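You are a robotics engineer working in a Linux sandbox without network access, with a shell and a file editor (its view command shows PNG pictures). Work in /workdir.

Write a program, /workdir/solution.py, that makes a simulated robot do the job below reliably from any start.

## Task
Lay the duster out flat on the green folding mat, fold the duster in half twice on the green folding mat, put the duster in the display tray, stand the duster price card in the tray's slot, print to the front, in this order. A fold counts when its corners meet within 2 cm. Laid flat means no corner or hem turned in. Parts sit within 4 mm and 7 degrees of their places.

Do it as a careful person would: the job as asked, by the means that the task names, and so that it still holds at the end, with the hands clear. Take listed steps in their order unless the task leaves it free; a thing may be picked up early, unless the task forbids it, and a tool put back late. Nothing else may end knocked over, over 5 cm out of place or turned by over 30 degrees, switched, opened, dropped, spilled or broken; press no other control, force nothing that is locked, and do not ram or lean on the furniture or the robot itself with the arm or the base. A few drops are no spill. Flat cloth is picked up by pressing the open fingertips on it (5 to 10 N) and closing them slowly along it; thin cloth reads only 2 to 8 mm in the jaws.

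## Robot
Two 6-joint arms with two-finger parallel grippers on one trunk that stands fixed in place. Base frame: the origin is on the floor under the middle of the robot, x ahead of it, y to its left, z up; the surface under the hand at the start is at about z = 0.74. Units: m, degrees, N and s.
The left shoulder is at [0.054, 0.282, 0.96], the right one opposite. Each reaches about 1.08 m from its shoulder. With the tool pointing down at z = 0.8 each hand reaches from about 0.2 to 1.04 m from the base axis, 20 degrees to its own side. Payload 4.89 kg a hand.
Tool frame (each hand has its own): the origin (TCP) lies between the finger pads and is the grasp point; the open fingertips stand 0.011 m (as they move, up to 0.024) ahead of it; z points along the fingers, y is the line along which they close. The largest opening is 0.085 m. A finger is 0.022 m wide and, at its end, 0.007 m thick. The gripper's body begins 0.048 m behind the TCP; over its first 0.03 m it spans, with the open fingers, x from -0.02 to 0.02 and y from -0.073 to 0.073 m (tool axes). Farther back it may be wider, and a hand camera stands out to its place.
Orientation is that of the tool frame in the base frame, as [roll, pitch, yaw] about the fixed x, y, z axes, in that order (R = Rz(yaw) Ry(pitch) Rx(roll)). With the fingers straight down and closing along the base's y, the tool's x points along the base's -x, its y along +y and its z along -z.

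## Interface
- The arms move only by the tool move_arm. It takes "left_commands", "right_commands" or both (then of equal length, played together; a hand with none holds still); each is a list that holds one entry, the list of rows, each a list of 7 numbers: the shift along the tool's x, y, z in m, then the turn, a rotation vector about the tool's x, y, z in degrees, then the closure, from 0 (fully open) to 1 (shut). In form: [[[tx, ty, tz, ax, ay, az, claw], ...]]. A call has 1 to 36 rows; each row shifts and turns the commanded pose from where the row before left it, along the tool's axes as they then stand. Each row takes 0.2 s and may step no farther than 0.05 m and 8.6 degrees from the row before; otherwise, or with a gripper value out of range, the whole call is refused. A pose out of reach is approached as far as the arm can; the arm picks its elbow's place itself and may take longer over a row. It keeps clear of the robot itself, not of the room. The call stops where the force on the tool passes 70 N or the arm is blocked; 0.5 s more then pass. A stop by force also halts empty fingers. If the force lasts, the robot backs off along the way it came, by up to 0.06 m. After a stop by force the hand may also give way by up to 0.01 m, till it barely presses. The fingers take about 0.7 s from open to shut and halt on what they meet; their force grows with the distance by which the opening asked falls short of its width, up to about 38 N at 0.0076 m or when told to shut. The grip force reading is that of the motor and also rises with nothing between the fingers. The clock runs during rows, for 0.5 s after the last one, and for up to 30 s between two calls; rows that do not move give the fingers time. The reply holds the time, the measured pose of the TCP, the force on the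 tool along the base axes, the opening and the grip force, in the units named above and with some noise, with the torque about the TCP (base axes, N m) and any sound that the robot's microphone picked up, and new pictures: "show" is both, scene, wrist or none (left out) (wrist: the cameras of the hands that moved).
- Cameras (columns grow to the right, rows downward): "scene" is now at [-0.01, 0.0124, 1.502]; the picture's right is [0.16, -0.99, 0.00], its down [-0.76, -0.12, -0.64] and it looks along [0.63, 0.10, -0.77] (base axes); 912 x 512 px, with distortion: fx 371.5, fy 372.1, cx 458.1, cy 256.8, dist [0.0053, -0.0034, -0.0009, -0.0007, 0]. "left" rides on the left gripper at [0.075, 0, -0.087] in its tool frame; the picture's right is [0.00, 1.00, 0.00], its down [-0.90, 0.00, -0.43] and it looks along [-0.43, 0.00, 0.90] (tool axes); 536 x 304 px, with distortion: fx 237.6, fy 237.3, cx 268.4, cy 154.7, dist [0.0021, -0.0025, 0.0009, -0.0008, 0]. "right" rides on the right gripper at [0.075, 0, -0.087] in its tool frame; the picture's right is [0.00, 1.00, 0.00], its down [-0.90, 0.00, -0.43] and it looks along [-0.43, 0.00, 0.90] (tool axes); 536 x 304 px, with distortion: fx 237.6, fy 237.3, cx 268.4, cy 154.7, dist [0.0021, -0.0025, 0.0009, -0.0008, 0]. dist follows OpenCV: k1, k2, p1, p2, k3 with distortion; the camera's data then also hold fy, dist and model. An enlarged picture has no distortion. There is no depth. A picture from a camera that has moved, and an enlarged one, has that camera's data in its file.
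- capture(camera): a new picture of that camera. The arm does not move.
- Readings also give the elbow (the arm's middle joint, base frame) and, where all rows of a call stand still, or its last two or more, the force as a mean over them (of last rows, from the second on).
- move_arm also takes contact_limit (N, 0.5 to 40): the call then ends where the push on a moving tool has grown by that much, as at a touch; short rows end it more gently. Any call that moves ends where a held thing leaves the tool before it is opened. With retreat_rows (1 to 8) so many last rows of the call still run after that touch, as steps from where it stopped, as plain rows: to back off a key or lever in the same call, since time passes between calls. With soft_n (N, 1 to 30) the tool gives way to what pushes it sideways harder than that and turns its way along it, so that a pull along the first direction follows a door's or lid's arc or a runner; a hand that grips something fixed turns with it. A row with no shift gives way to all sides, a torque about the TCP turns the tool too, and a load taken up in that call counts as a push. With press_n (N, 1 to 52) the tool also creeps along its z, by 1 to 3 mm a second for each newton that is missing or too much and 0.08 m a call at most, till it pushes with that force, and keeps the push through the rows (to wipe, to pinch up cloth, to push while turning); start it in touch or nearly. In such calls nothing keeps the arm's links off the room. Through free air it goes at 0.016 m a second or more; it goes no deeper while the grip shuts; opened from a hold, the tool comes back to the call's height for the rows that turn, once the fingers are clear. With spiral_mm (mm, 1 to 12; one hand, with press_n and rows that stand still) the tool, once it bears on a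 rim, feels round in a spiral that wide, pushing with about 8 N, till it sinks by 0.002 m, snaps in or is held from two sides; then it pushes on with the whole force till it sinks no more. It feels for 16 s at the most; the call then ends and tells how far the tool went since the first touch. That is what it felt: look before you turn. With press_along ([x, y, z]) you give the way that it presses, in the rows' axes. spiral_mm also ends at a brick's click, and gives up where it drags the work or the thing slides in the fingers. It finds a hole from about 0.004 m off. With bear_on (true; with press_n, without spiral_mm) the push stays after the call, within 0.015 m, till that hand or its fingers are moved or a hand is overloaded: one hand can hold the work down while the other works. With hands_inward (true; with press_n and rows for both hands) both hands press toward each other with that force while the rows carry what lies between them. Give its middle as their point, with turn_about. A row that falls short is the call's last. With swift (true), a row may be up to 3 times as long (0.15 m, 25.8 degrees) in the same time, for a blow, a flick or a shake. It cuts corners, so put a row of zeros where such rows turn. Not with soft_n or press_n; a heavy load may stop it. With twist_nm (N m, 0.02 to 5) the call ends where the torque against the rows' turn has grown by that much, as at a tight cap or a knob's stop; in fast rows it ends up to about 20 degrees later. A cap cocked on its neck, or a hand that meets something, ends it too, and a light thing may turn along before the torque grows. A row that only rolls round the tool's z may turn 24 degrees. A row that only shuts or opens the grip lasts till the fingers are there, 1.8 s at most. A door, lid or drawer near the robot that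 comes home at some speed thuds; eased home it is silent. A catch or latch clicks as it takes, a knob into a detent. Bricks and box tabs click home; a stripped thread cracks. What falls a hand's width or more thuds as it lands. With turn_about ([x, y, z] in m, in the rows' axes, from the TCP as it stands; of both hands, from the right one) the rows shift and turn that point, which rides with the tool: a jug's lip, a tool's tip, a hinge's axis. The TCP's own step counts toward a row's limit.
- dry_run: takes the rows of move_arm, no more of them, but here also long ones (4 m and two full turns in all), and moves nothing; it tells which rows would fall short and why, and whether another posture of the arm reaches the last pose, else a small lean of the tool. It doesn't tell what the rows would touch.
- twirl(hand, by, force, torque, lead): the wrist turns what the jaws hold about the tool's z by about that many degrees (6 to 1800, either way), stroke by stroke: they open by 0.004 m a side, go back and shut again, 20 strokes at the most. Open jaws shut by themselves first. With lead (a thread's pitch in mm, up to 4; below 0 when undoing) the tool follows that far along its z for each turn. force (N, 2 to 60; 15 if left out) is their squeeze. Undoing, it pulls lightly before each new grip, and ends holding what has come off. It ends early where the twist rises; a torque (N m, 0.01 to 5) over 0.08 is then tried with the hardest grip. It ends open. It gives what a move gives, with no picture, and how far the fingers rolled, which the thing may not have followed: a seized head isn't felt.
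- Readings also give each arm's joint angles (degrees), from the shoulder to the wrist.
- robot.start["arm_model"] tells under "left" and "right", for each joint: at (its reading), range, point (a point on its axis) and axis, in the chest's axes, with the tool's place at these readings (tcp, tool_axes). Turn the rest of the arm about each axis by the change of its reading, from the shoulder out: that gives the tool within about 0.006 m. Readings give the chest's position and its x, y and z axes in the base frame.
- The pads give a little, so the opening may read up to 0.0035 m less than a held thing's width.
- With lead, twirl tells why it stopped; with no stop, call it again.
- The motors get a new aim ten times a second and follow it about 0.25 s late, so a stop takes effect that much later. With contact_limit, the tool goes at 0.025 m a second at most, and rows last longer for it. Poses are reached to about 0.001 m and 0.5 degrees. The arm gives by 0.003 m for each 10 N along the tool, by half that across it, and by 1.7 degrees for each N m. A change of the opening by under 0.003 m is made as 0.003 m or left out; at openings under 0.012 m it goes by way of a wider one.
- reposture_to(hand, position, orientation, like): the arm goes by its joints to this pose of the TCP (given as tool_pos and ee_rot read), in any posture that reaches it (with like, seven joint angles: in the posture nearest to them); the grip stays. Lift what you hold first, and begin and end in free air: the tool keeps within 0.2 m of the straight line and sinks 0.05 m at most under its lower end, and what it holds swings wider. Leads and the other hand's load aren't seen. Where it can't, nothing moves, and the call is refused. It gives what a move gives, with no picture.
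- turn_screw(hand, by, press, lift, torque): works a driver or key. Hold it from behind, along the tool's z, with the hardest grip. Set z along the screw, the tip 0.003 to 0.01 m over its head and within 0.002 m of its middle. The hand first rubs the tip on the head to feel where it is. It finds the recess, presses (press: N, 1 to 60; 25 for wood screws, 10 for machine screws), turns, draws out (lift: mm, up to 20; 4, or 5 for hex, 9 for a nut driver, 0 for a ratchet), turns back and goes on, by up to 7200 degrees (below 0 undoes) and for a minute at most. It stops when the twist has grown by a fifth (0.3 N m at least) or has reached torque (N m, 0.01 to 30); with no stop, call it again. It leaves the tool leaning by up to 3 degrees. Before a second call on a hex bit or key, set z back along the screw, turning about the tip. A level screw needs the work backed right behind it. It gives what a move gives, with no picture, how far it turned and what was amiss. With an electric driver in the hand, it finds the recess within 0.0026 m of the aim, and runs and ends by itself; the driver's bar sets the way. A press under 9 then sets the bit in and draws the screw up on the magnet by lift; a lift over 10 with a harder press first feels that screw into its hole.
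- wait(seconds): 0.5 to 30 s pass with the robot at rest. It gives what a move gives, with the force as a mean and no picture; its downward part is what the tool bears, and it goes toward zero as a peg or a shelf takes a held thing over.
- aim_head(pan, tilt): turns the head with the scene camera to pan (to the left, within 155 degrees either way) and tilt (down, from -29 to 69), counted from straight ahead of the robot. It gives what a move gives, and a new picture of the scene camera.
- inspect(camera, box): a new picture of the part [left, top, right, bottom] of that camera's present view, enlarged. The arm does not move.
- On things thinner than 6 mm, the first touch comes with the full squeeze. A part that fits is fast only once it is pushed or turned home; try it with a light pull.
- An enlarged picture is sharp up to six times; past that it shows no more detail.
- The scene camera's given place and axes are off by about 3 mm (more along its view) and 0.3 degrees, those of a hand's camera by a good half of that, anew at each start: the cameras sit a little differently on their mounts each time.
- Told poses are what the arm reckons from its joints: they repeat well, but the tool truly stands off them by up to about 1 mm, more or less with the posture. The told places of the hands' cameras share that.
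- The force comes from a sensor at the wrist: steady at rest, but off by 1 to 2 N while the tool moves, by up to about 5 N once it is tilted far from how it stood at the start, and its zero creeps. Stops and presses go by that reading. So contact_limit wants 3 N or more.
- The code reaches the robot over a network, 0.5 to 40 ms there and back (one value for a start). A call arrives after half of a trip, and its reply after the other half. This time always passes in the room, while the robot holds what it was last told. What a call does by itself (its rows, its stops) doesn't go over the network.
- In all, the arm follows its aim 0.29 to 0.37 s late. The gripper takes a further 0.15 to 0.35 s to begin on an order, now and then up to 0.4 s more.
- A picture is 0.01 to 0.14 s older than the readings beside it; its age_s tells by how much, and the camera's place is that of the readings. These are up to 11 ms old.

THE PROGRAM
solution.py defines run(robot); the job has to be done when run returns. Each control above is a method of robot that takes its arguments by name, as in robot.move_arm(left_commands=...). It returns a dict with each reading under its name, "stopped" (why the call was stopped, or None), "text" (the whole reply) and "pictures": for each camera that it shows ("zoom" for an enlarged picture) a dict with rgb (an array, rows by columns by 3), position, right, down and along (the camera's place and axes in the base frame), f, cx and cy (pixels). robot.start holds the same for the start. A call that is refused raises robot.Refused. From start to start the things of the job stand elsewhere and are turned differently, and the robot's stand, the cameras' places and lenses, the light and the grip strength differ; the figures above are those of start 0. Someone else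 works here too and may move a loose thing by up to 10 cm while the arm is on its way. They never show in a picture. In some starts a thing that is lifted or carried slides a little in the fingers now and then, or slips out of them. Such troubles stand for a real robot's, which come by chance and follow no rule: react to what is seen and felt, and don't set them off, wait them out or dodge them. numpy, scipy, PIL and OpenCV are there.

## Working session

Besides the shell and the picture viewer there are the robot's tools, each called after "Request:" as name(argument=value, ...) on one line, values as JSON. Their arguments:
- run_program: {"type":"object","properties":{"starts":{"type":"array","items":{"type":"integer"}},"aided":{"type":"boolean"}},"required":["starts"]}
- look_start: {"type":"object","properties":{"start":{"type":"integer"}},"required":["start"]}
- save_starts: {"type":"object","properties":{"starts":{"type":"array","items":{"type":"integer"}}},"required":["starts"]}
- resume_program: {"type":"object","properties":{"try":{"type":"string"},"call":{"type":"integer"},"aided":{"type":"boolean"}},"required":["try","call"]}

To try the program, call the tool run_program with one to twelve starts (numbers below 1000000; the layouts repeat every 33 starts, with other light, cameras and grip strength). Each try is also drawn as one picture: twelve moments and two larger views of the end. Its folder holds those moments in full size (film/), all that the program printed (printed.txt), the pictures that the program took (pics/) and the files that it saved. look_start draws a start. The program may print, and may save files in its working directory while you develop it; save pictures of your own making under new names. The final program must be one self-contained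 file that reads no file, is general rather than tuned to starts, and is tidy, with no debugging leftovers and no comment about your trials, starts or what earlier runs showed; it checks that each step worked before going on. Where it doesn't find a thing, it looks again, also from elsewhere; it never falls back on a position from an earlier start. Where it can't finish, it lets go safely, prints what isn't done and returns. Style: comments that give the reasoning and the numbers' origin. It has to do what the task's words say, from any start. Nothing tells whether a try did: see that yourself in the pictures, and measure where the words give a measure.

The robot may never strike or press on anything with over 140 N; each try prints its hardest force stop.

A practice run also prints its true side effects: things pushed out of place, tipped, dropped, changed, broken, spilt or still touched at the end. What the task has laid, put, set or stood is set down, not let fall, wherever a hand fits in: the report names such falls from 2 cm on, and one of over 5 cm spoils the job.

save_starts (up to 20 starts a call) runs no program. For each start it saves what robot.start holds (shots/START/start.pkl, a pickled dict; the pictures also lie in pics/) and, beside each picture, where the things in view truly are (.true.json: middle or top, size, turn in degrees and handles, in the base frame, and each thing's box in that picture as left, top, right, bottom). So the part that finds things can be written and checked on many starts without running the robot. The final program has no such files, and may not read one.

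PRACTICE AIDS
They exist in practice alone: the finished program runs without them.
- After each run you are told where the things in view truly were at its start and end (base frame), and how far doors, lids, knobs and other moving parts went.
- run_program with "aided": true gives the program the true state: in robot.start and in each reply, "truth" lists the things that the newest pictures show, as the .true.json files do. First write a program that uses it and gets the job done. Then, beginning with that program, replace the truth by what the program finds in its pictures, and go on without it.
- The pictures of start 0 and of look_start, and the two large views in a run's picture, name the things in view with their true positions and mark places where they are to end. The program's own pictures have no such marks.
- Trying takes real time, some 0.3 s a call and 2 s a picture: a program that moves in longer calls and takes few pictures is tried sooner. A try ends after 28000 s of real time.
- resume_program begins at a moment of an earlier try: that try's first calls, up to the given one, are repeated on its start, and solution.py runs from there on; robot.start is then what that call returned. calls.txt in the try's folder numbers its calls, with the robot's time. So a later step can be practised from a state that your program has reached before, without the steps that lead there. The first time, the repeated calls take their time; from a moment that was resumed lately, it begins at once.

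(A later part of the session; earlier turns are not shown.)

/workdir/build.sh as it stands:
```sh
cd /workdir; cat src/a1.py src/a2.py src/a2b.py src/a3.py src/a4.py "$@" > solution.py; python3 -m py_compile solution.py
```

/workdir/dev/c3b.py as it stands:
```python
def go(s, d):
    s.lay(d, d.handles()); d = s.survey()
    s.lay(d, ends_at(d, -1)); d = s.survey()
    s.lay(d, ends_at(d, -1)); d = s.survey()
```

Request:
run_program(starts=[1,4,5,9,10,11,17,32])

```text
start 1: the program ran to its end; ended at 92 s after 48 calls; force stops 0; side effects: du duster is still touched; picture: runs/030_start1/film.png
truly, at the start (base frame, m): duster middle [0.764, 0.121, 0.76], its own corners [[0.751, 0.203, 0.743], [0.676, 0.111, 0.743], [0.725, -0.034, 0.743], [0.89, 0.171, 0.743]], 40% lying open; green folding mat top [0.741, 0.171, 0.742], turned -135.0 degrees; tray top [0.462, -0.03, 0.744], turned -135.0 degrees; duster price card middle [0.617, -0.2, 0.782], turned -162.0 degrees; card stand middle [0.618, -0.201, 0.752], turned -162.0 degrees; travel bottle middle [0.858, 0.457, 0.793], turned -163.0 degrees; display tray middle [0.466, -0.035, 0.765], turned -135.0 degrees; price ticket middle [0.946, 0.412, 0.808], turned -135.0 degrees; travel bottle middle [0.9, 0.521, 0.793], turned -150.0 degrees
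truly, at the end (base frame, m): duster middle [0.715, 0.182, 0.743], its own corners [[0.729, 0.398, 0.745], [0.49, 0.202, 0.743], [0.703, -0.029, 0.754], [0.94, 0.165, 0.743]], 98% lying open; tray top [0.462, -0.03, 0.744], turned -135.0 degrees; display tray middle [0.466, -0.035, 0.765], turned -135.0 degrees; price ticket middle [0.946, 0.412, 0.808], turned -135.0 degrees; travel bottle middle [0.858, 0.457, 0.793], turned -163.0 degrees; travel bottle middle [0.9, 0.521, 0.793], turned -150.0 degrees

start 4: the program ran to its end; ended at 97 s after 54 calls; force stops 0; side effects: du duster is still touched; picture: runs/030_start4/film.png
truly, at the start (base frame, m): duster middle [0.746, 0.137, 0.761], its own corners [[0.751, 0.217, 0.744], [0.653, 0.128, 0.759], [0.66, 0.037, 0.743], [0.793, 0.139, 0.772]], 36% lying open; green folding mat top [0.741, 0.171, 0.742], turned -135.0 degrees; tray top [0.462, -0.03, 0.744], turned -135.0 degrees; duster price card middle [0.693, -0.192, 0.782], turned -100.0 degrees; display tray middle [0.466, -0.035, 0.765], turned -135.0 degrees; travel bottle middle [0.858, 0.457, 0.793], turned -163.0 degrees; card stand middle [0.694, -0.192, 0.752], turned -100.0 degrees; travel bottle middle [0.9, 0.521, 0.793], turned -150.0 degrees; price ticket middle [0.946, 0.412, 0.808], turned -135.0 degrees
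truly, at the end (base frame, m): duster middle [0.758, 0.186, 0.744], its own corners [[0.848, 0.385, 0.741], [0.553, 0.274, 0.742], [0.67, -0.019, 0.748], [0.957, 0.117, 0.743]], 98% lying open; green folding mat top [0.741, 0.171, 0.742], turned -135.0 degrees; tray top [0.462, -0.03, 0.744], turned -135.0 degrees; duster price card middle [0.693, -0.192, 0.782], turned -100.0 degrees; display tray middle [0.466, -0.035, 0.765], turned -135.0 degrees; price ticket middle [0.945, 0.416, 0.808], turned -136.0 degrees; card stand middle [0.694, -0.192, 0.752], turned -100.0 degrees

start 5: the program ran to its end; ended at 96 s after 49 calls; force stops 0; side effects: du duster is still touched; picture: runs/030_start5/film.png
truly, at the start (base frame, m): duster middle [0.819, 0.295, 0.759], its own corners [[0.809, 0.38, 0.743], [0.731, 0.296, 0.743], [0.758, 0.161, 0.743], [0.937, 0.325, 0.743]], 41% lying open; green folding mat top [0.741, 0.313, 0.742], turned -135.0 degrees; tray top [0.462, 0.111, 0.744], turned -135.0 degrees; duster price card middle [0.662, -0.053, 0.782], turned -164.0 degrees; card stand middle [0.662, -0.054, 0.752], turned -164.0 degrees; display tray middle [0.466, 0.107, 0.765], turned -135.0 degrees; travel bottle middle [0.858, 0.599, 0.793], turned -163.0 degrees; price ticket middle [0.946, 0.553, 0.808], turned -135.0 degrees; travel bottle middle [0.9, 0.663, 0.793], turned -150.0 degrees
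truly, at the end (base frame, m): duster middle [0.76, 0.296, 0.752], its own corners [[0.825, 0.448, 0.743], [0.571, 0.376, 0.743], [0.743, 0.165, 0.761], [0.921, 0.262, 0.743]], 60% lying open; tray top [0.462, 0.111, 0.744], turned -135.0 degrees; duster price card middle [0.662, -0.053, 0.782], turned -164.0 degrees; display tray middle [0.466, 0.107, 0.765], turned -135.0 degrees; card stand middle [0.662, -0.054, 0.752], turned -164.0 degrees

start 9: the program ran to its end; ended at 100 s after 55 calls; force stops 0; side effects: du duster is still touched; picture: runs/030_start9/film.png
truly, at the start (base frame, m): duster middle [0.786, 0.053, 0.762], its own corners [[0.772, 0.133, 0.743], [0.695, 0.051, 0.743], [0.746, -0.084, 0.743], [0.783, 0.116, 0.786]], 31% lying open; green folding mat top [0.741, 0.171, 0.742], turned -135.0 degrees; tray top [0.462, -0.03, 0.744], turned -135.0 degrees; duster price card middle [0.704, -0.18, 0.782], turned -134.0 degrees; card stand middle [0.705, -0.181, 0.752], turned -134.0 degrees; display tray middle [0.466, -0.035, 0.765], turned -135.0 degrees; travel bottle middle [0.858, 0.457, 0.793], turned -163.0 degrees; price ticket middle [0.946, 0.412, 0.808], turned -135.0 degrees
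truly, at the end (base frame, m): duster middle [0.738, 0.191, 0.744], its own corners [[0.789, 0.389, 0.747], [0.522, 0.228, 0.743], [0.638, 0.101, 0.744], [0.934, 0.197, 0.743]], 81% lying open; green folding mat top [0.741, 0.171, 0.742], turned -135.0 degrees; tray top [0.462, -0.03, 0.744], turned -135.0 degrees; duster price card middle [0.704, -0.18, 0.782], turned -134.0 degrees; display tray middle [0.466, -0.035, 0.765], turned -135.0 degrees; price ticket middle [0.946, 0.412, 0.808], turned -135.0 degrees; card stand middle [0.705, -0.181, 0.752], turned -134.0 degrees

start 10: the program ran to its end; ended at 100 s after 51 calls; force stops 0; side effects: du duster is still touched; picture: runs/030_start10/film.png
truly, at the start (base frame, m): duster middle [0.812, 0.047, 0.76], its own corners [[0.79, 0.128, 0.743], [0.717, 0.027, 0.768], [0.735, -0.073, 0.743], [0.92, 0.047, 0.741]], 40% lying open; green folding mat top [0.741, 0.171, 0.742], turned -135.0 degrees; tray top [0.462, -0.03, 0.744], turned -135.0 degrees; duster price card middle [0.578, -0.171, 0.782], turned -136.0 degrees; travel bottle middle [0.858, 0.457, 0.793], turned -163.0 degrees; card stand middle [0.579, -0.171, 0.752], turned -136.0 degrees; price ticket middle [0.946, 0.412, 0.808], turned -135.0 degrees; travel bottle middle [0.9, 0.521, 0.793], turned -150.0 degrees; price ticket middle [1.007, 0.473, 0.808], turned -135.0 degrees; travel bottle middle [0.964, 0.564, 0.793], turned -95.0 degrees; display tray middle [0.466, -0.035, 0.765], turned -135.0 degrees
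truly, at the end (base frame, m): duster middle [0.751, 0.196, 0.743], its own corners [[0.812, 0.392, 0.754], [0.534, 0.257, 0.742], [0.693, -0.014, 0.751], [0.945, 0.166, 0.743]], 98% lying open; green folding mat top [0.741, 0.171, 0.742], turned -135.0 degrees; tray top [0.462, -0.03, 0.744], turned -135.0 degrees; price ticket middle [0.946, 0.412, 0.808], turned -135.0 degrees; display tray middle [0.466, -0.035, 0.765], turned -135.0 degrees; counter rack middle [1.137, 0.525, 0.79], turned -135.0 degrees

start 11: the program ran to its end; ended at 119 s after 52 calls; force stops 0; side effects: du duster is still touched; picture: runs/030_start11/film.png
truly, at the start (base frame, m): duster middle [0.807, 0.164, 0.76], its own corners [[0.794, 0.245, 0.743], [0.729, 0.166, 0.778], [0.714, 0.036, 0.749], [0.913, 0.167, 0.743]], 32% lying open; green folding mat top [0.741, 0.171, 0.742], turned -135.0 degrees; tray top [0.462, -0.03, 0.744], turned -135.0 degrees; duster price card middle [0.619, -0.175, 0.782], turned -123.0 degrees; card stand middle [0.62, -0.176, 0.752], turned -123.0 degrees; display tray middle [0.466, -0.035, 0.765], turned -135.0 degrees; travel bottle middle [0.858, 0.457, 0.793], turned -163.0 degrees
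truly, at the end (base frame, m): duster middle [0.759, 0.176, 0.75], its own corners [[0.801, 0.344, 0.743], [0.552, 0.226, 0.743], [0.744, 0.005, 0.743], [0.912, 0.165, 0.743]], 70% lying open; tray top [0.462, -0.03, 0.744], turned -135.0 degrees; display tray middle [0.466, -0.035, 0.765], turned -135.0 degrees; travel bottle middle [0.858, 0.457, 0.793], turned -163.0 degrees; card stand middle [0.62, -0.176, 0.752], turned -123.0 degrees; travel bottle middle [0.9, 0.521, 0.793], turned -150.0 degrees

start 17: the program ran to its end; ended at 96 s after 49 calls; force stops 0; side effects: du duster is still touched; picture: runs/030_start17/film.png
truly, at the start (base frame, m): duster middle [0.803, 0.225, 0.759], its own corners [[0.787, 0.333, 0.743], [0.704, 0.221, 0.754], [0.734, 0.103, 0.743], [0.91, 0.236, 0.743]], 40% lying open; green folding mat top [0.741, 0.242, 0.742], turned -135.0 degrees; tray top [0.462, 0.04, 0.744], turned -135.0 degrees; duster price card middle [0.702, -0.145, 0.782], turned -170.0 degrees; display tray middle [0.466, 0.036, 0.765], turned -135.0 degrees; card stand middle [0.702, -0.146, 0.752], turned -170.0 degrees; travel bottle middle [0.858, 0.528, 0.793], turned -163.0 degrees; price ticket middle [0.946, 0.483, 0.808], turned -135.0 degrees; travel bottle middle [0.9, 0.592, 0.793], turned -150.0 degrees; price ticket middle [1.007, 0.543, 0.808], turned -135.0 degrees; travel bottle middle [0.964, 0.634, 0.793], turned -95.0 degrees
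truly, at the end (base frame, m): duster middle [0.783, 0.25, 0.751], its own corners [[0.871, 0.398, 0.749], [0.575, 0.318, 0.743], [0.765, 0.088, 0.75], [0.919, 0.229, 0.744]], 69% lying open; green folding mat top [0.741, 0.242, 0.742], turned -135.0 degrees; tray top [0.462, 0.04, 0.744], turned -135.0 degrees; display tray middle [0.466, 0.036, 0.765], turned -135.0 degrees; card stand middle [0.702, -0.146, 0.752], turned -170.0 degrees

start 32: the program ran to its end; ended at 97 s after 50 calls; force stops 0; side effects: du duster is still touched; picture: runs/030_start32/film.png
truly, at the start (base frame, m): duster middle [0.787, 0.13, 0.758], its own corners [[0.769, 0.211, 0.743], [0.7, 0.126, 0.743], [0.737, -0.011, 0.77], [0.886, 0.164, 0.743]], 37% lying open; green folding mat top [0.741, 0.171, 0.742], turned -135.0 degrees; tray top [0.462, -0.03, 0.744], turned -135.0 degrees; duster price card middle [0.65, -0.166, 0.782], turned -146.0 degrees; card stand middle [0.651, -0.167, 0.752], turned -146.0 degrees; display tray middle [0.466, -0.035, 0.765], turned -135.0 degrees; travel bottle middle [0.858, 0.457, 0.793], turned -163.0 degrees; price ticket middle [0.946, 0.412, 0.808], turned -135.0 degrees; travel bottle middle [0.9, 0.521, 0.793], turned -150.0 degrees; price ticket middle [1.007, 0.473, 0.808], turned -135.0 degrees
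truly, at the end (base frame, m): duster middle [0.751, 0.165, 0.751], its own corners [[0.777, 0.322, 0.743], [0.537, 0.176, 0.743], [0.785, 0.013, 0.756], [0.885, 0.173, 0.749]], 64% lying open; tray top [0.462, -0.03, 0.744], turned -135.0 degrees; duster price card middle [0.65, -0.166, 0.782], turned -146.0 degrees; display tray middle [0.466, -0.035, 0.765], turned -135.0 degrees; card stand middle [0.651, -0.167, 0.752], turned -146.0 degrees; price ticket middle [0.946, 0.412, 0.808], turned -135.0 degrees; travel bottle middle [0.858, 0.457, 0.793], turned -163.0 degrees; travel bottle middle [0.9, 0.521, 0.793], turned -150.0 degrees
```

```bash
cd /workdir/dev; python3 v4.py 30 1,2,3,4 8 all 0.0022; grep -E "FAIL|Setback|REACH|MOVE|END" ../runs/030_*/log.txt | cut -c12-170; cd ..; sh build.sh dev/log.py dev/c3.py dev/c3b.py
```

```text
_start1/log.txt:  REACH left  row 5 (row 5: the arm would meet the other arm; short by 0.023 m and 1.0 degrees)
_start1/log.txt:  REACH left  row 1 (row 1: the arm would meet the other arm; short by 0.04 m and 2.0 degrees)
_start1/log.txt:FAIL ~~^^^^^^^^^^^^^^^^^^^^
_start1/log.txt:    raise Setback('a hand did not get down to the duster')
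_start1/log.txt:<run_path>.Setback: a hand did not get down to the duster
_start1/log.txt:END t 92.1 real 275
_start10/log.txt:  REACH left  row 3 (row 3: the arm would meet the other arm; short by 0.017 m and 3.0 degrees)
_start10/log.txt:  REACH left  row 1 (row 1: the arm would meet the other arm; short by 0.026 m and 2.0 degrees)
_start10/log.txt:FAIL ~~^^^^^^^^^^^^^^^^^^^^
_start10/log.txt:    raise Setback('a hand did not get down to the duster')
_start10/log.txt:<run_path>.Setback: a hand did not get down to the duster
_start10/log.txt:END t 99.6 real 302
_start11/log.txt:  REACH left  row 5 (row 5: the arm would meet the other arm; short by 0.038 m and 2.0 degrees)
_start11/log.txt:  REACH left  row 1 (row 1: the arm would meet the other arm; short by 0.027 m and 1.0 degrees)
_start11/log.txt:FAIL ~~^^^^^^^^^^^^^^^^^^^^
_start11/log.txt:    raise Setback('a hand did not get down to the duster')
_start11/log.txt:<run_path>.Setback: a hand did not get down to the duster
_start11/log.txt:END t 119.0 real 334
_start17/log.txt:  REACH left  row 4 (row 4: the arm would meet the other arm; short by 0.004 m and 0.0 degrees)
_start17/log.txt:  REACH left  row 1 (row 1: the arm would meet the other arm; short by 0.029 m and 1.0 degrees)
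_start17/log.txt:FAIL ~~^^^^^^^^^^^^^^^^^^^^
_start17/log.txt:    raise Setback('a hand did not get down to the duster')
_start17/log.txt:<run_path>.Setback: a hand did not get down to the duster
_start17/log.txt:END t 96.4 real 296
_start32/log.txt:  REACH left  row 5 (row 5: the arm would meet the other arm; short by 0.003 m and 0.0 degrees)
_start32/log.txt:  REACH left  row 1 (row 1: the arm would meet the other arm; short by 0.036 m and 2.0 degrees)
_start32/log.txt:FAIL ~~^^^^^^^^^^^^^^^^^^^^
_start32/log.txt:    raise Setback('a hand did not get down to the duster')
_start32/log.txt:<run_path>.Setback: a hand did not get down to the duster
_start32/log.txt:END t 96.9 real 278
_start4/log.txt:  REACH left  row 3 (row 3: the arm would meet the other arm; short by 0.02 m and 3.0 degrees)
_start4/log.txt:  REACH left  row 1 (row 1: the arm would meet the other arm; short by 0.026 m and 2.0 degrees)
_start4/log.txt:FAIL ~~^^^^^^^^^^^^^^^^^^^^
_start4/log.txt:    raise Setback('a hand did not get down to the duster')
_start4/log.txt:<run_path>.Setback: a hand did not get down to the duster
_start4/log.txt:END t 97.1 real 306
_start5/log.txt:  REACH left  row 28 (row 28: the arm would meet the robot's body; short by 0.003 m and 0.0 degrees)
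_start5/log.txt:  REACH left  row 5 (row 5: the arm would meet the other arm; short by 0.033 m and 1.0 degrees)
_start5/log.txt:  REACH left  row 1 (row 1: the arm would meet the other arm; short by 0.027 m and 2.0 degrees)
_start5/log.txt:FAIL ~~^^^^^^^^^^^^^^^^^^^^
_start5/log.txt:    raise Setback('a hand did not get down to the duster')
_start5/log.txt:<run_path>.Setback: a hand did not get down to the duster
_start5/log.txt:END t 96.0 real 295
_start9/log.txt:  REACH left  row 5 (row 5: the arm would meet the other arm; short by 0.039 m and 1.0 degrees)
_start9/log.txt:  REACH left  row 1 (row 1: the arm would meet the other arm; short by 0.026 m and 1.0 degrees)
_start9/log.txt:FAIL ~~^^^^^^^^^^^^^^^^^^^^
_start9/log.txt:    raise Setback('a hand did not get down to the duster')
_start9/log.txt:<run_path>.Setback: a hand did not get down to the duster
_start9/log.txt:END t 99.7 real 307
```

View /workdir/view/v.png

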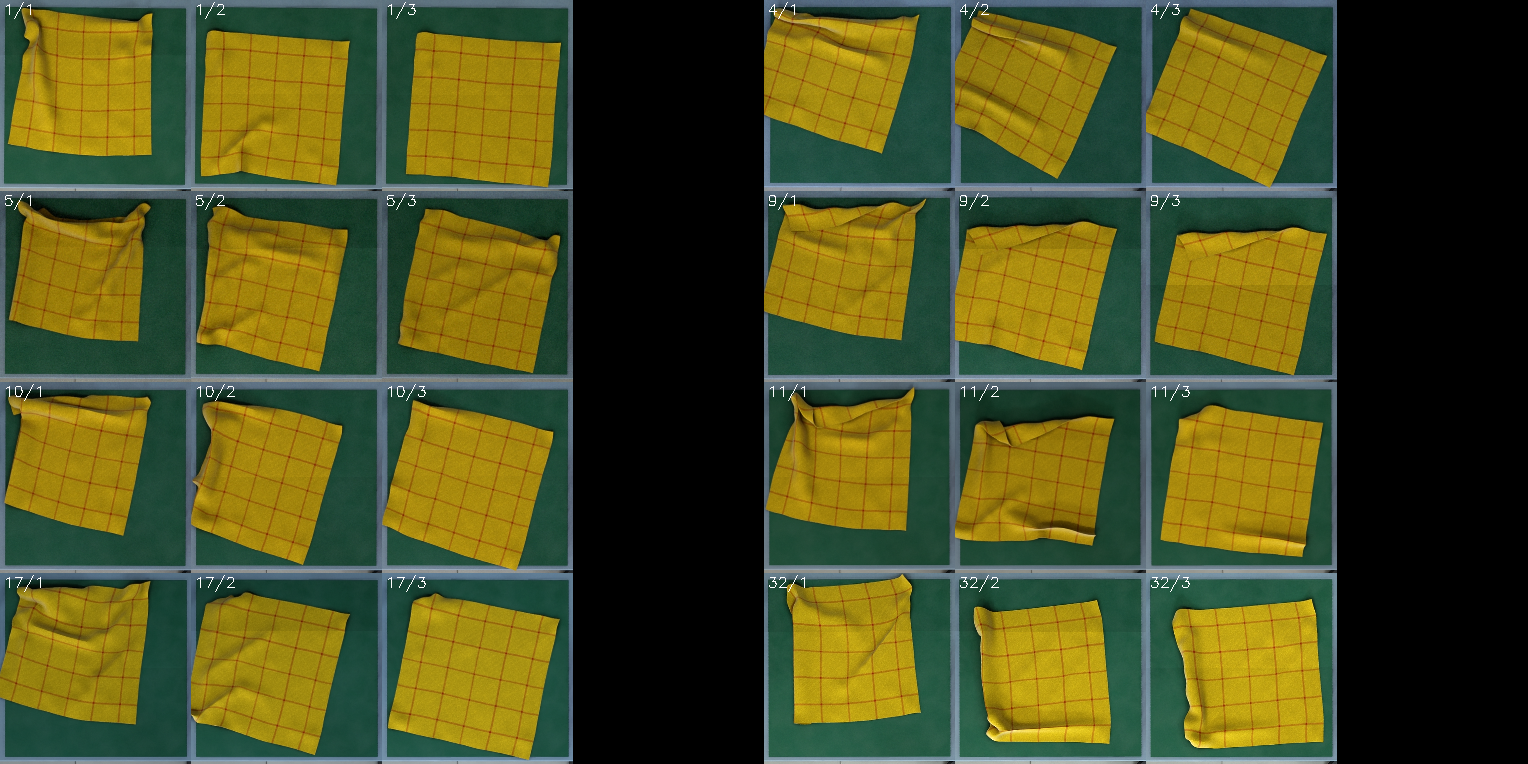

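```bash
cd /workdir; ls; ls src dev; wc -l src/*.py; cat build.sh; cat src/a1.py
```

```text
__pycache__
build.sh
dev
pics
runs
shots
solution.py
src
start0
view
dev:
c1.py
c2.py
c3.py
c3a.py
c3b.py
d1.py
d2.py
d3.py
d4.py
d5.py
d6.py
d7.py
data.py
e1.py
e10.py
e11.py
e12.py
e13.py
e14.py
e15.py
e16.py
e17.py
e18.py
e2.py
e3.py
e4.py
e5.py
e6.py
e7.py
e8.py
e9.py
last.py
lib0.py
list.py
log.py
m1.py
mont.py
s2.py
s3.py
s4.py
s5.py
s6.py
t1.py
t2.py
util.py
v1.py
v2.py
v3.py
v4.py

src:
a1.py
a2.py
a2b.py
a3.py
a4.py
  237 src/a1.py
  128 src/a2.py
   53 src/a2b.py
   78 src/a3.py
  207 src/a4.py
  703 total
cd /workdir; cat src/a1.py src/a2.py src/a2b.py src/a3.py src/a4.py "$@" > solution.py; python3 -m py_compile solution.py
import re
from collections import namedtuple

import cv2
import numpy as np
from scipy import ndimage, optimize
from scipy.spatial.transform import Rotation

HANDS = ('left', 'right')
SIDE = {'left': -1, 'right': 1}
X, Y, UP = np.eye(3)
ZERO = np.zeros(3)
JAW = 0.085          # largest opening
MAT_TOP = 0.742      # the given table height and the 2 mm mat
MAT = np.array([0.40, 0.39])


class Setback(Exception):
    """A step did not work, or cannot be done as things lie."""


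# ---------------------------------------------------------------- geometry

def point(x, y, z=0.):
    return np.array([x, y, z], float)


def norm(v):
    return float(np.linalg.norm(v))


def unit(v):
    return np.asarray(v, float) / max(norm(v), 1e-9)


def level(v):
    return point(v[0], v[1])


def toward(degrees):
    return point(np.cos(np.radians(degrees)), np.sin(np.radians(degrees)))


def across(v):
    """The level direction a quarter turn to the left of v."""
    return np.cross(UP, v)


def bearing(v):
    return float(np.degrees(np.arctan2(v[1], v[0])))


def wrap(degrees):
    return (degrees + 180) % 360 - 180


# A place of a hand: the TCP, the bearing that its camera looks along (the fingers close across it),
# and the lean, a level vector in degrees that points the way the fingertips lean.
Pose = namedtuple('Pose', 'at heading lean', defaults=(ZERO,))
CAMERA = point(0.075, 0, -0.087)     # in the tool frame, as given


def axes(pose):
    swing = Rotation.from_rotvec(np.radians(np.cross(pose.lean, UP)))
    return (swing * Rotation.from_euler('z', pose.heading, degrees=True)).as_matrix() @ np.diag([-1., 1., -1.])


def shifted(pose, by):
    return pose._replace(at=pose.at + by)


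def tip_length(opening):
    """How far the fingertips stand ahead of the TCP: they swing forward as they close."""
    return float(np.interp(opening, [0, 0.03, 0.04, 0.06, JAW], [0.024, 0.0235, 0.0225, 0.019, 0.011]))


def to_tips(tool, opening):
    """From the TCP to the spot under the middle of the fingertips, at the height of their lowest edge."""
    edge = 0.011 * abs(tool[2, 0]) + (0.007 + opening / 2) * abs(tool[2, 1])
    return tip_length(opening) * tool[:, 2] - edge * UP


def on_tips(spot, heading, lean=ZERO, opening=0.):
    return Pose(spot - to_tips(axes(Pose(spot, heading, lean)), opening), heading, lean)


def hand_balls(pose, opening):
    """The hand as balls (middles, radii): fingers, links, knuckles, body, camera and wrist."""
    half = opening / 2
    balls = [(0, side * y, z, r) for side in (-1, 1) for y, z, r in
             ((half + 0.002, 0.008, 0.013), (half + 0.012, -0.022, 0.018), (0.043 + half / 4, -0.063, 0.022))]
    balls = np.array(balls + [(0, 0, -0.1, 0.042), (0, 0, -0.16, 0.042), (*CAMERA, 0.03), (0, 0, -0.24, 0.06)])
    return pose.at + balls[:, :3] @ axes(pose).T, balls[:, 3]


# ---------------------------------------------------------------- moving

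class Arms:
    """Readings and moves in a work frame, which is set on the mat once that is found."""

    def __init__(self, robot):
        self.robot = robot
        self.now = robot.start
        self.origin, self.frame = MAT_TOP * UP, np.eye(3)
        self.closure = {h: float(np.clip(1 - self.width(h) / JAW, 0, 1)) for h in HANDS}

    def local(self, place):
        return (np.asarray(place, float) - self.origin) @ self.frame

    def base(self, hand):
        return self.local(np.add(self.robot.start['chest position'], self.robot.start['arm_model'][hand]['point'][0]))

    def at(self, hand):
        return self.local(self.now[hand + '_tool_pos'])

    def tool(self, hand):
        return self.frame.T @ Rotation.from_euler('xyz', self.now[hand + '_ee_rot'], degrees=True).as_matrix()

    def force(self, hand):
        return np.array(self.now[hand + '_contact_force'], float) @ self.frame

    def width(self, hand):
        return self.now[hand + '_grip_width']

    def holds(self, hand):
        """Empty jaws read 0; a single layer of cloth or the card reads 1.3 mm or more."""
        return self.closure[hand] == 1 and self.width(hand) > 0.0007

    def tips(self, hand):
        return self.at(hand) + to_tips(self.tool(hand), self.width(hand))

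    def pose(self, hand):
        tool = self.tool(hand)
        lean = unit(level(tool[:, 2])) * np.degrees(np.arccos(np.clip(-tool[2, 2], -1, 1)))
        upright = Rotation.from_rotvec(np.radians(np.cross(lean, UP))).inv().apply(tool[:, 0])
        return Pose(self.at(hand), bearing(-upright), lean)

    # The link lengths below are read off robot.start['arm_model'].

    def plane(self, hand, pose):
        """The wrist's middle, and the bearing of the plane that the long links swing in, 0.134 m beside it."""
        wrist = pose.at - 0.242 * axes(pose)[:, 2] - self.base(hand)
        return wrist, bearing(wrist) - SIDE[hand] * np.degrees(np.arcsin(0.134 / max(norm(wrist[:2]), 0.2)))

    def reaches(self, hand, pose):
        """The two long links span 0.817 m; 2 cm are kept in hand, as a straight elbow follows badly."""
        wrist, plane = self.plane(hand, pose)
        normal = toward(plane + 90)
        span = wrist + 0.1 * unit(np.cross(normal, axes(pose)[:, 2]))
        return norm(span - (span @ normal) * normal) < 0.797

    def twist(self, hand, pose):
        """About the reading of the last joint, which stops at 175 degrees either way."""
        return wrap(pose.heading - self.plane(hand, pose)[1])

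    def reach(self, hand, spot, heading, lean=ZERO, opening=0., square=False, most=55):
        """The fingertips on spot, leaning away from the shoulder no more than it takes to get there.

        With square the lean stays across the closing line, so that both fingers stand equally low."""
        out = unit(level(spot - self.base(hand)))
        if square:
            out = toward(heading) * np.sign(out @ toward(heading))
        for extra in np.arange(0, 90, 1.5):
            pose = on_tips(spot, heading, lean + extra * out, opening)
            if norm(pose.lean) > most:
                break
            if self.reaches(hand, pose):
                return pose
        raise Setback(f'a place is out of the {hand} hand\'s reach')

    def rows(self, ways, step):
        """Rows that lead the hands through their lists of poses in step, and the row that ends each leg."""
        now = {h: self.pose(h) for h in ways}
        rows, ends = {h: [] for h in ways}, []
        for leg in zip(*ways.values()):
            goal = dict(zip(ways, leg))
            turn = {h: wrap(goal[h].heading - now[h].heading) for h in ways}
            for h in ways:      # the long way round where the short one would run into the joint's stop
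                turn[h] += 360 * round((self.twist(h, goal[h]) - self.twist(h, now[h]) - turn[h]) / 360)
            count = 1 + int(max(max(norm(goal[h].at - now[h].at) / step,
                                    np.hypot(turn[h], norm(goal[h].lean - now[h].lean)) / 8) for h in ways))
            for h in ways:
                a, b = now[h], goal[h]
                track = [axes(Pose(None, a.heading + turn[h] * k, a.lean + (b.lean - a.lean) * k))
                         for k in np.linspace(0, 1, count + 1)]
                rows[h] += [[*(p.T @ (b.at - a.at) / count), *Rotation.from_matrix(p.T @ q).as_rotvec(degrees=True)]
                            for p, q in zip(track, track[1:])]
            now = goal
            ends.append(len(rows[h]))
        return rows, ends

    def send(self, rows, **options):
        commands = {h + '_commands': [[[float(x) for x in row] for row in rows[h]]] for h in rows}
        self.now = self.robot.move_arm(**commands, **options)
        for h in rows:
            self.closure[h] = rows[h][-1][6]
        for k in self.now:  #D
            if 'reach' in k: print('  REACH', k[:5], self.now[k])  #D
        return self.now['stopped']

    def move(self, ways, step=0.045, opening=None, rest=0, **options):
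        """Takes each hand through its poses; tells whether all got to the last one."""
        rows, ends = self.rows(ways, step)
        for h in ways:
            closure = self.closure[h] if opening is None else 1 - opening / JAW
            rows[h] = [row + [closure] for row in rows[h] + [[0.] * 6] * rest]
        for first in range(0, ends[-1] + rest, 36):
            stopped = self.send({h: rows[h][first:first + 36] for h in ways}, **options)
            if stopped:
                print('  MOVE', stopped[:90])  #D
                return False
        miss = max(norm(self.at(h) - ways[h][-1].at) for h in ways)  #D
        if miss > 0.006: print('  MISS', round(miss, 3), list(ways))  #D
        return all(norm(self.at(h) - ways[h][-1].at) < 0.012 for h in ways)

    def grip(self, hands, openings, **options):
        """Runs the jaws through these openings. The hair of a shift keeps each row at 0.2 s."""
        return self.send({h: [[0.0004 * (-1) ** k, 0, 0, 0, 0, 0, 1 - opening / JAW]
                              for k, opening in enumerate(openings)] for h in hands}, **options)

    def aside(self, hand, by):
        """The present pose, shifted, and leaning more if it must."""
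        return self.reach(hand, self.tips(hand) + by, *self.pose(hand)[1:], self.width(hand), most=70)

    def rise(self, hands, by, **options):
        return self.move({h: [self.aside(h, by * UP)] for h in hands}, **options)

    def gaze(self, hand, target, distance, heading, lean=ZERO):
        """The pose whose camera has target at this distance, in the part of its picture that the fingers leave free."""
        out = unit(level(target - self.base(hand)))
        sight = unit([-0.29, 0, 1])      # in the tool frame: midway between the picture's top and the fingertips
        for extra in np.arange(0, 45, 2.):
            pose = Pose(target, heading, lean + extra * out)
            pose = shifted(pose, -axes(pose) @ (CAMERA + distance * sight))
            if self.reaches(hand, pose):
                break
        return pose
```

```bash
cd /workdir; cat src/a2.py src/a2b.py
```

```text
# ---------------------------------------------------------------- seeing

class View:
    """A picture, with its camera placed in the work frame."""

    def __init__(self, picture, arms):
        self.rgb = np.asarray(picture['rgb'], np.float32)
        self.eye = arms.local(picture['position'])
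        self.axes = np.array([picture[k] for k in ('right', 'down', 'along')]) @ arms.frame
        self.focal = np.array([picture['f'], picture.get('fy', picture['f'])])
        self.middle = np.array([picture['cx'], picture['cy']])
        self.dist = np.array(picture.get('dist', np.zeros(5)), float)

    def pixels(self, places):
        d = (np.asarray(places) - self.eye) @ self.axes.T
        x, y = np.moveaxis(np.clip(d[..., :2] / np.maximum(d[..., 2:], 1e-3), -2, 2), -1, 0)
        k1, k2, p1, p2, k3 = self.dist
        r2 = x * x + y * y
        radial = 1 + r2 * (k1 + r2 * (k2 + r2 * k3))
        bent = [x * radial + 2 * p1 * x * y + p2 * (r2 + 2 * x * x), y * radial + p1 * (r2 + 2 * y * y) + 2 * p2 * x * y]
        return np.stack(bent, -1) * self.focal + self.middle

    def colours(self, places):
        """The colours seen at a grid of places; black outside the picture."""
        at = self.pixels(places).astype(np.float32)
        return cv2.remap(self.rgb, at[..., 0], at[..., 1], cv2.INTER_LINEAR)

    def moved(self, places, origin, normal):
        """Where the lines of sight to places meet the plane through origin."""
        rays = places - self.eye
        return self.eye + rays * ((origin - self.eye) @ normal) / (rays @ normal)[..., None]


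class Patch:
    """Views from one place drawn to scale on a plane: columns run along first, rows along second."""

    def __init__(self, views, middle, half, pitch=0.001, first=X, second=Y):
        count = np.round(np.broadcast_to(half, 2) / pitch).astype(int)
        self.pitch, self.steps = pitch, np.array([first, second]) * pitch
        self.corner = middle - count @ self.steps
        cells = np.stack(np.meshgrid(*(np.arange(2 * n + 1) for n in count)), -1)
        self.places = self.place(cells)
        self.view = views[0]
        self.rgb = np.max([view.colours(self.places) for view in views], 0)
        self.r, self.g, self.b = np.moveaxis(cv2.GaussianBlur(self.rgb, (0, 0), 0.8), -1, 0)

    def place(self, cells):
        return self.corner + np.asarray(cells) @ self.steps

    def sample(self, image, places):
        cells = (np.asarray(places) - self.corner) @ np.linalg.pinv(self.steps)
        return ndimage.map_coordinates(image.astype(np.float32), [cells[..., 1], cells[..., 0]], order=1)

    # Colours are told by the channels' ratios, which shade and exposure leave alone.

    def green(self):
        return (self.g > 1.35 * self.r + 2) & (self.g > 1.08 * self.b)

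    def red(self):
        return (self.r > 1.45 * self.g + 6) & (self.r > 1.45 * self.b + 6) & (self.g < 1.6 * self.b + 6)

    def yellowish(self):
        """Duster, card and wood. A blurred edge is taken where the colour has fallen to about half."""
        yellow = np.minimum(self.r, self.g) - self.b
        near = ndimage.maximum_filter(yellow, int(0.009 / self.pitch))
        return (yellow > 0.42 * near) & (yellow > 0.25 * self.g + 4)

    def hue(self):
        """0 for red, 1 for pure yellow: wood is at 0.6, the duster at 0.8, the card at 1."""
        return (self.g - self.b) / np.maximum(self.r - self.b, 1)

    def piece(self, mask, least, low=-9, high=9, join=0.):
        """The mask's largest piece of such a hue and area, with like ones within join of it; or None."""
        closed = cv2.morphologyEx(mask.astype(np.uint8), cv2.MORPH_CLOSE, np.ones((5, 5), np.uint8))
        count, labels, stats, middles = cv2.connectedComponentsWithStats(closed)
        hue, areas = self.hue(), stats[:, 4] * self.pitch ** 2
        like = [k for k in range(1, count) if areas[k] > least / 8 and low < np.median(hue[labels == k]) < high]
        main = max(like, key=areas.__getitem__, default=0)
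        like = [k for k in like if norm(middles[k] - middles[main]) * self.pitch <= join]
        return ndimage.binary_fill_holes(np.isin(labels, like)) if areas[like].sum() > least else None

    def stripes(self):
        """How much redder than the cloth round it each place is: the duster's check reads 0.1 to 0.3."""
        hue = np.where(self.yellowish() | (self.r > self.b + 30), self.hue(), 1).clip(0, 1)
        size = np.ones((int(0.007 / self.pitch) | 1,) * 2, np.uint8)
        return cv2.morphologyEx(hue.astype(np.float32), cv2.MORPH_BLACKHAT, size)

    def outline(self, mask):
        """The places along the rim of the mask's largest piece."""
        rims = cv2.findContours(mask.astype(np.uint8), cv2.RETR_EXTERNAL, cv2.CHAIN_APPROX_NONE)[0]
        return self.place(max(rims, key=cv2.contourArea)[:, 0]) if rims else np.zeros((0, 3))

    def fit(self, mask, model, starts):
        """The parameters with which the points of model cast the mask's convex outline, and the mean miss.

        The two outlines are compared by how far they reach in each of 48 directions."""
        first, second = self.steps / self.pitch
        fan = np.array([np.cos(a) * first + np.sin(a) * second for a in np.arange(48) * np.pi / 24]).T
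        seen = (self.places[mask] @ fan).max(0)

        def miss(values):
            return (self.view.moved(model(*values), self.corner, np.cross(first, second)) @ fan).max(0) - seen
        best = min((optimize.least_squares(miss, start, loss='cauchy', f_scale=2 * self.pitch, x_scale='jac')
                    for start in starts), key=lambda result: result.cost)
        return best.x, float(np.abs(best.fun).mean())


def bounding_box(places):
    """Middle, sides and bearing (within 45 degrees) of the smallest rectangle round these places."""
    middle, sides, turn = cv2.minAreaRect(places[:, :2].astype(np.float32))
    quarters = round(turn / 90)
    return point(*middle), np.roll(sides, quarters), turn - 90 * quarters


def find_mat(view, near, half):
    """The mat's middle and the bearing of the side that the tray stands at, or None."""
    patch = Patch([view], near, half, 0.003)
    rim = patch.outline(ndimage.binary_opening(patch.green(), iterations=2))
    if len(rim) < 100:
        return None
    middle, sides, turn = bounding_box(rim)
    beside = np.linalg.norm(patch.places - middle, axis=-1) < 0.5
    tray = ndimage.binary_opening(patch.red() & beside, iterations=4)
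    if np.abs(sides - MAT.mean()).max() > 0.025 or tray.sum() * patch.pitch ** 2 < 0.01:
        return None
    return middle, turn + 90 * round((bearing(patch.places[tray].mean(0) - middle) - turn) / 90)


# Sizes of the things, with heights counted from the mat's top. The table is 2 mm lower.
TABLE, RIM, SLOT_TOP, STAND_TOP = -0.002, 0.027, 0.048, 0.022
SLOT_BACK, SLOT_LENGTH, SLOT_DEPTH = 0.116, 0.101, 0.018
CARD_LENGTH, CARD_HEIGHT, CARD_TOP = 0.098, 0.072, 0.076
Thing = namedtuple('Thing', 'at turn')


def box(xs, ys, zs):
    return np.array([(x, y, z) for x in xs for y in ys for z in zs], float)


def placed(shape, thing):
    along = toward(thing.turn)
    return thing.at + shape @ np.array([along, across(along), UP])


TRAY = np.vstack([box((-0.11, 0.11), (-0.1, 0.1), (TABLE, RIM)), box((-0.1, 0.1), (-0.11, 0.11), (TABLE, RIM)),
                  box((-0.107, 0.107), (-0.107, 0.107), (TABLE, RIM)),
                  box((-0.055, 0.055), (0.11, 0.122), (TABLE, SLOT_TOP))])
STAND = box((-0.06, 0.06), (-0.025, 0.025), (TABLE, STAND_TOP))
STANDING_CARD = box((-CARD_LENGTH / 2, CARD_LENGTH / 2), (0,), (STAND_TOP, CARD_TOP))


def locate(patch, mask, shape, turns, within):
    """The upright thing of this shape that casts the mask, or None."""
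    if mask is None:
        return None
    x, y, _ = patch.places[mask].mean(0)
    (x, y, turn), miss = patch.fit(mask, lambda x, y, turn: placed(shape, Thing(point(x, y), turn)),
                                   [(x, y, turn) for turn in turns])
    return Thing(point(x, y), turn) if miss < within else None


def find_tray(views, near):
    """The tray's middle and turn; its slot is at the back, a quarter turn to the left of that."""
    patch = Patch(views, near + RIM * UP, 0.3, 0.002)
    return locate(patch, patch.piece(ndimage.binary_opening(patch.red()), 0.004), TRAY, (0, 90, 180, 270), 0.005)


def find_stand(views, near):
    patch = Patch(views, near + STAND_TOP * UP, 0.3, 0.0015)
    yellow = np.minimum(patch.r, patch.g) - patch.b
    wood = ndimage.binary_opening((yellow > 0.25 * patch.g + 2) & (abs(patch.hue() - 0.65) < 0.22), iterations=2)
    # The card may cut the stand's picture in two.
    stand = locate(patch, patch.piece(wood, 0.0015, 0.45, 0.69, join=0.08), STAND, (-60, 0, 60), 0.007)
    return stand and Thing(stand.at, wrap(2 * stand.turn) / 2)


def card_mask(patch):
    """The card is yellow all round its print."""
    return patch.piece(patch.yellowish() & (patch.hue() > 0.9), 5e-4)
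```

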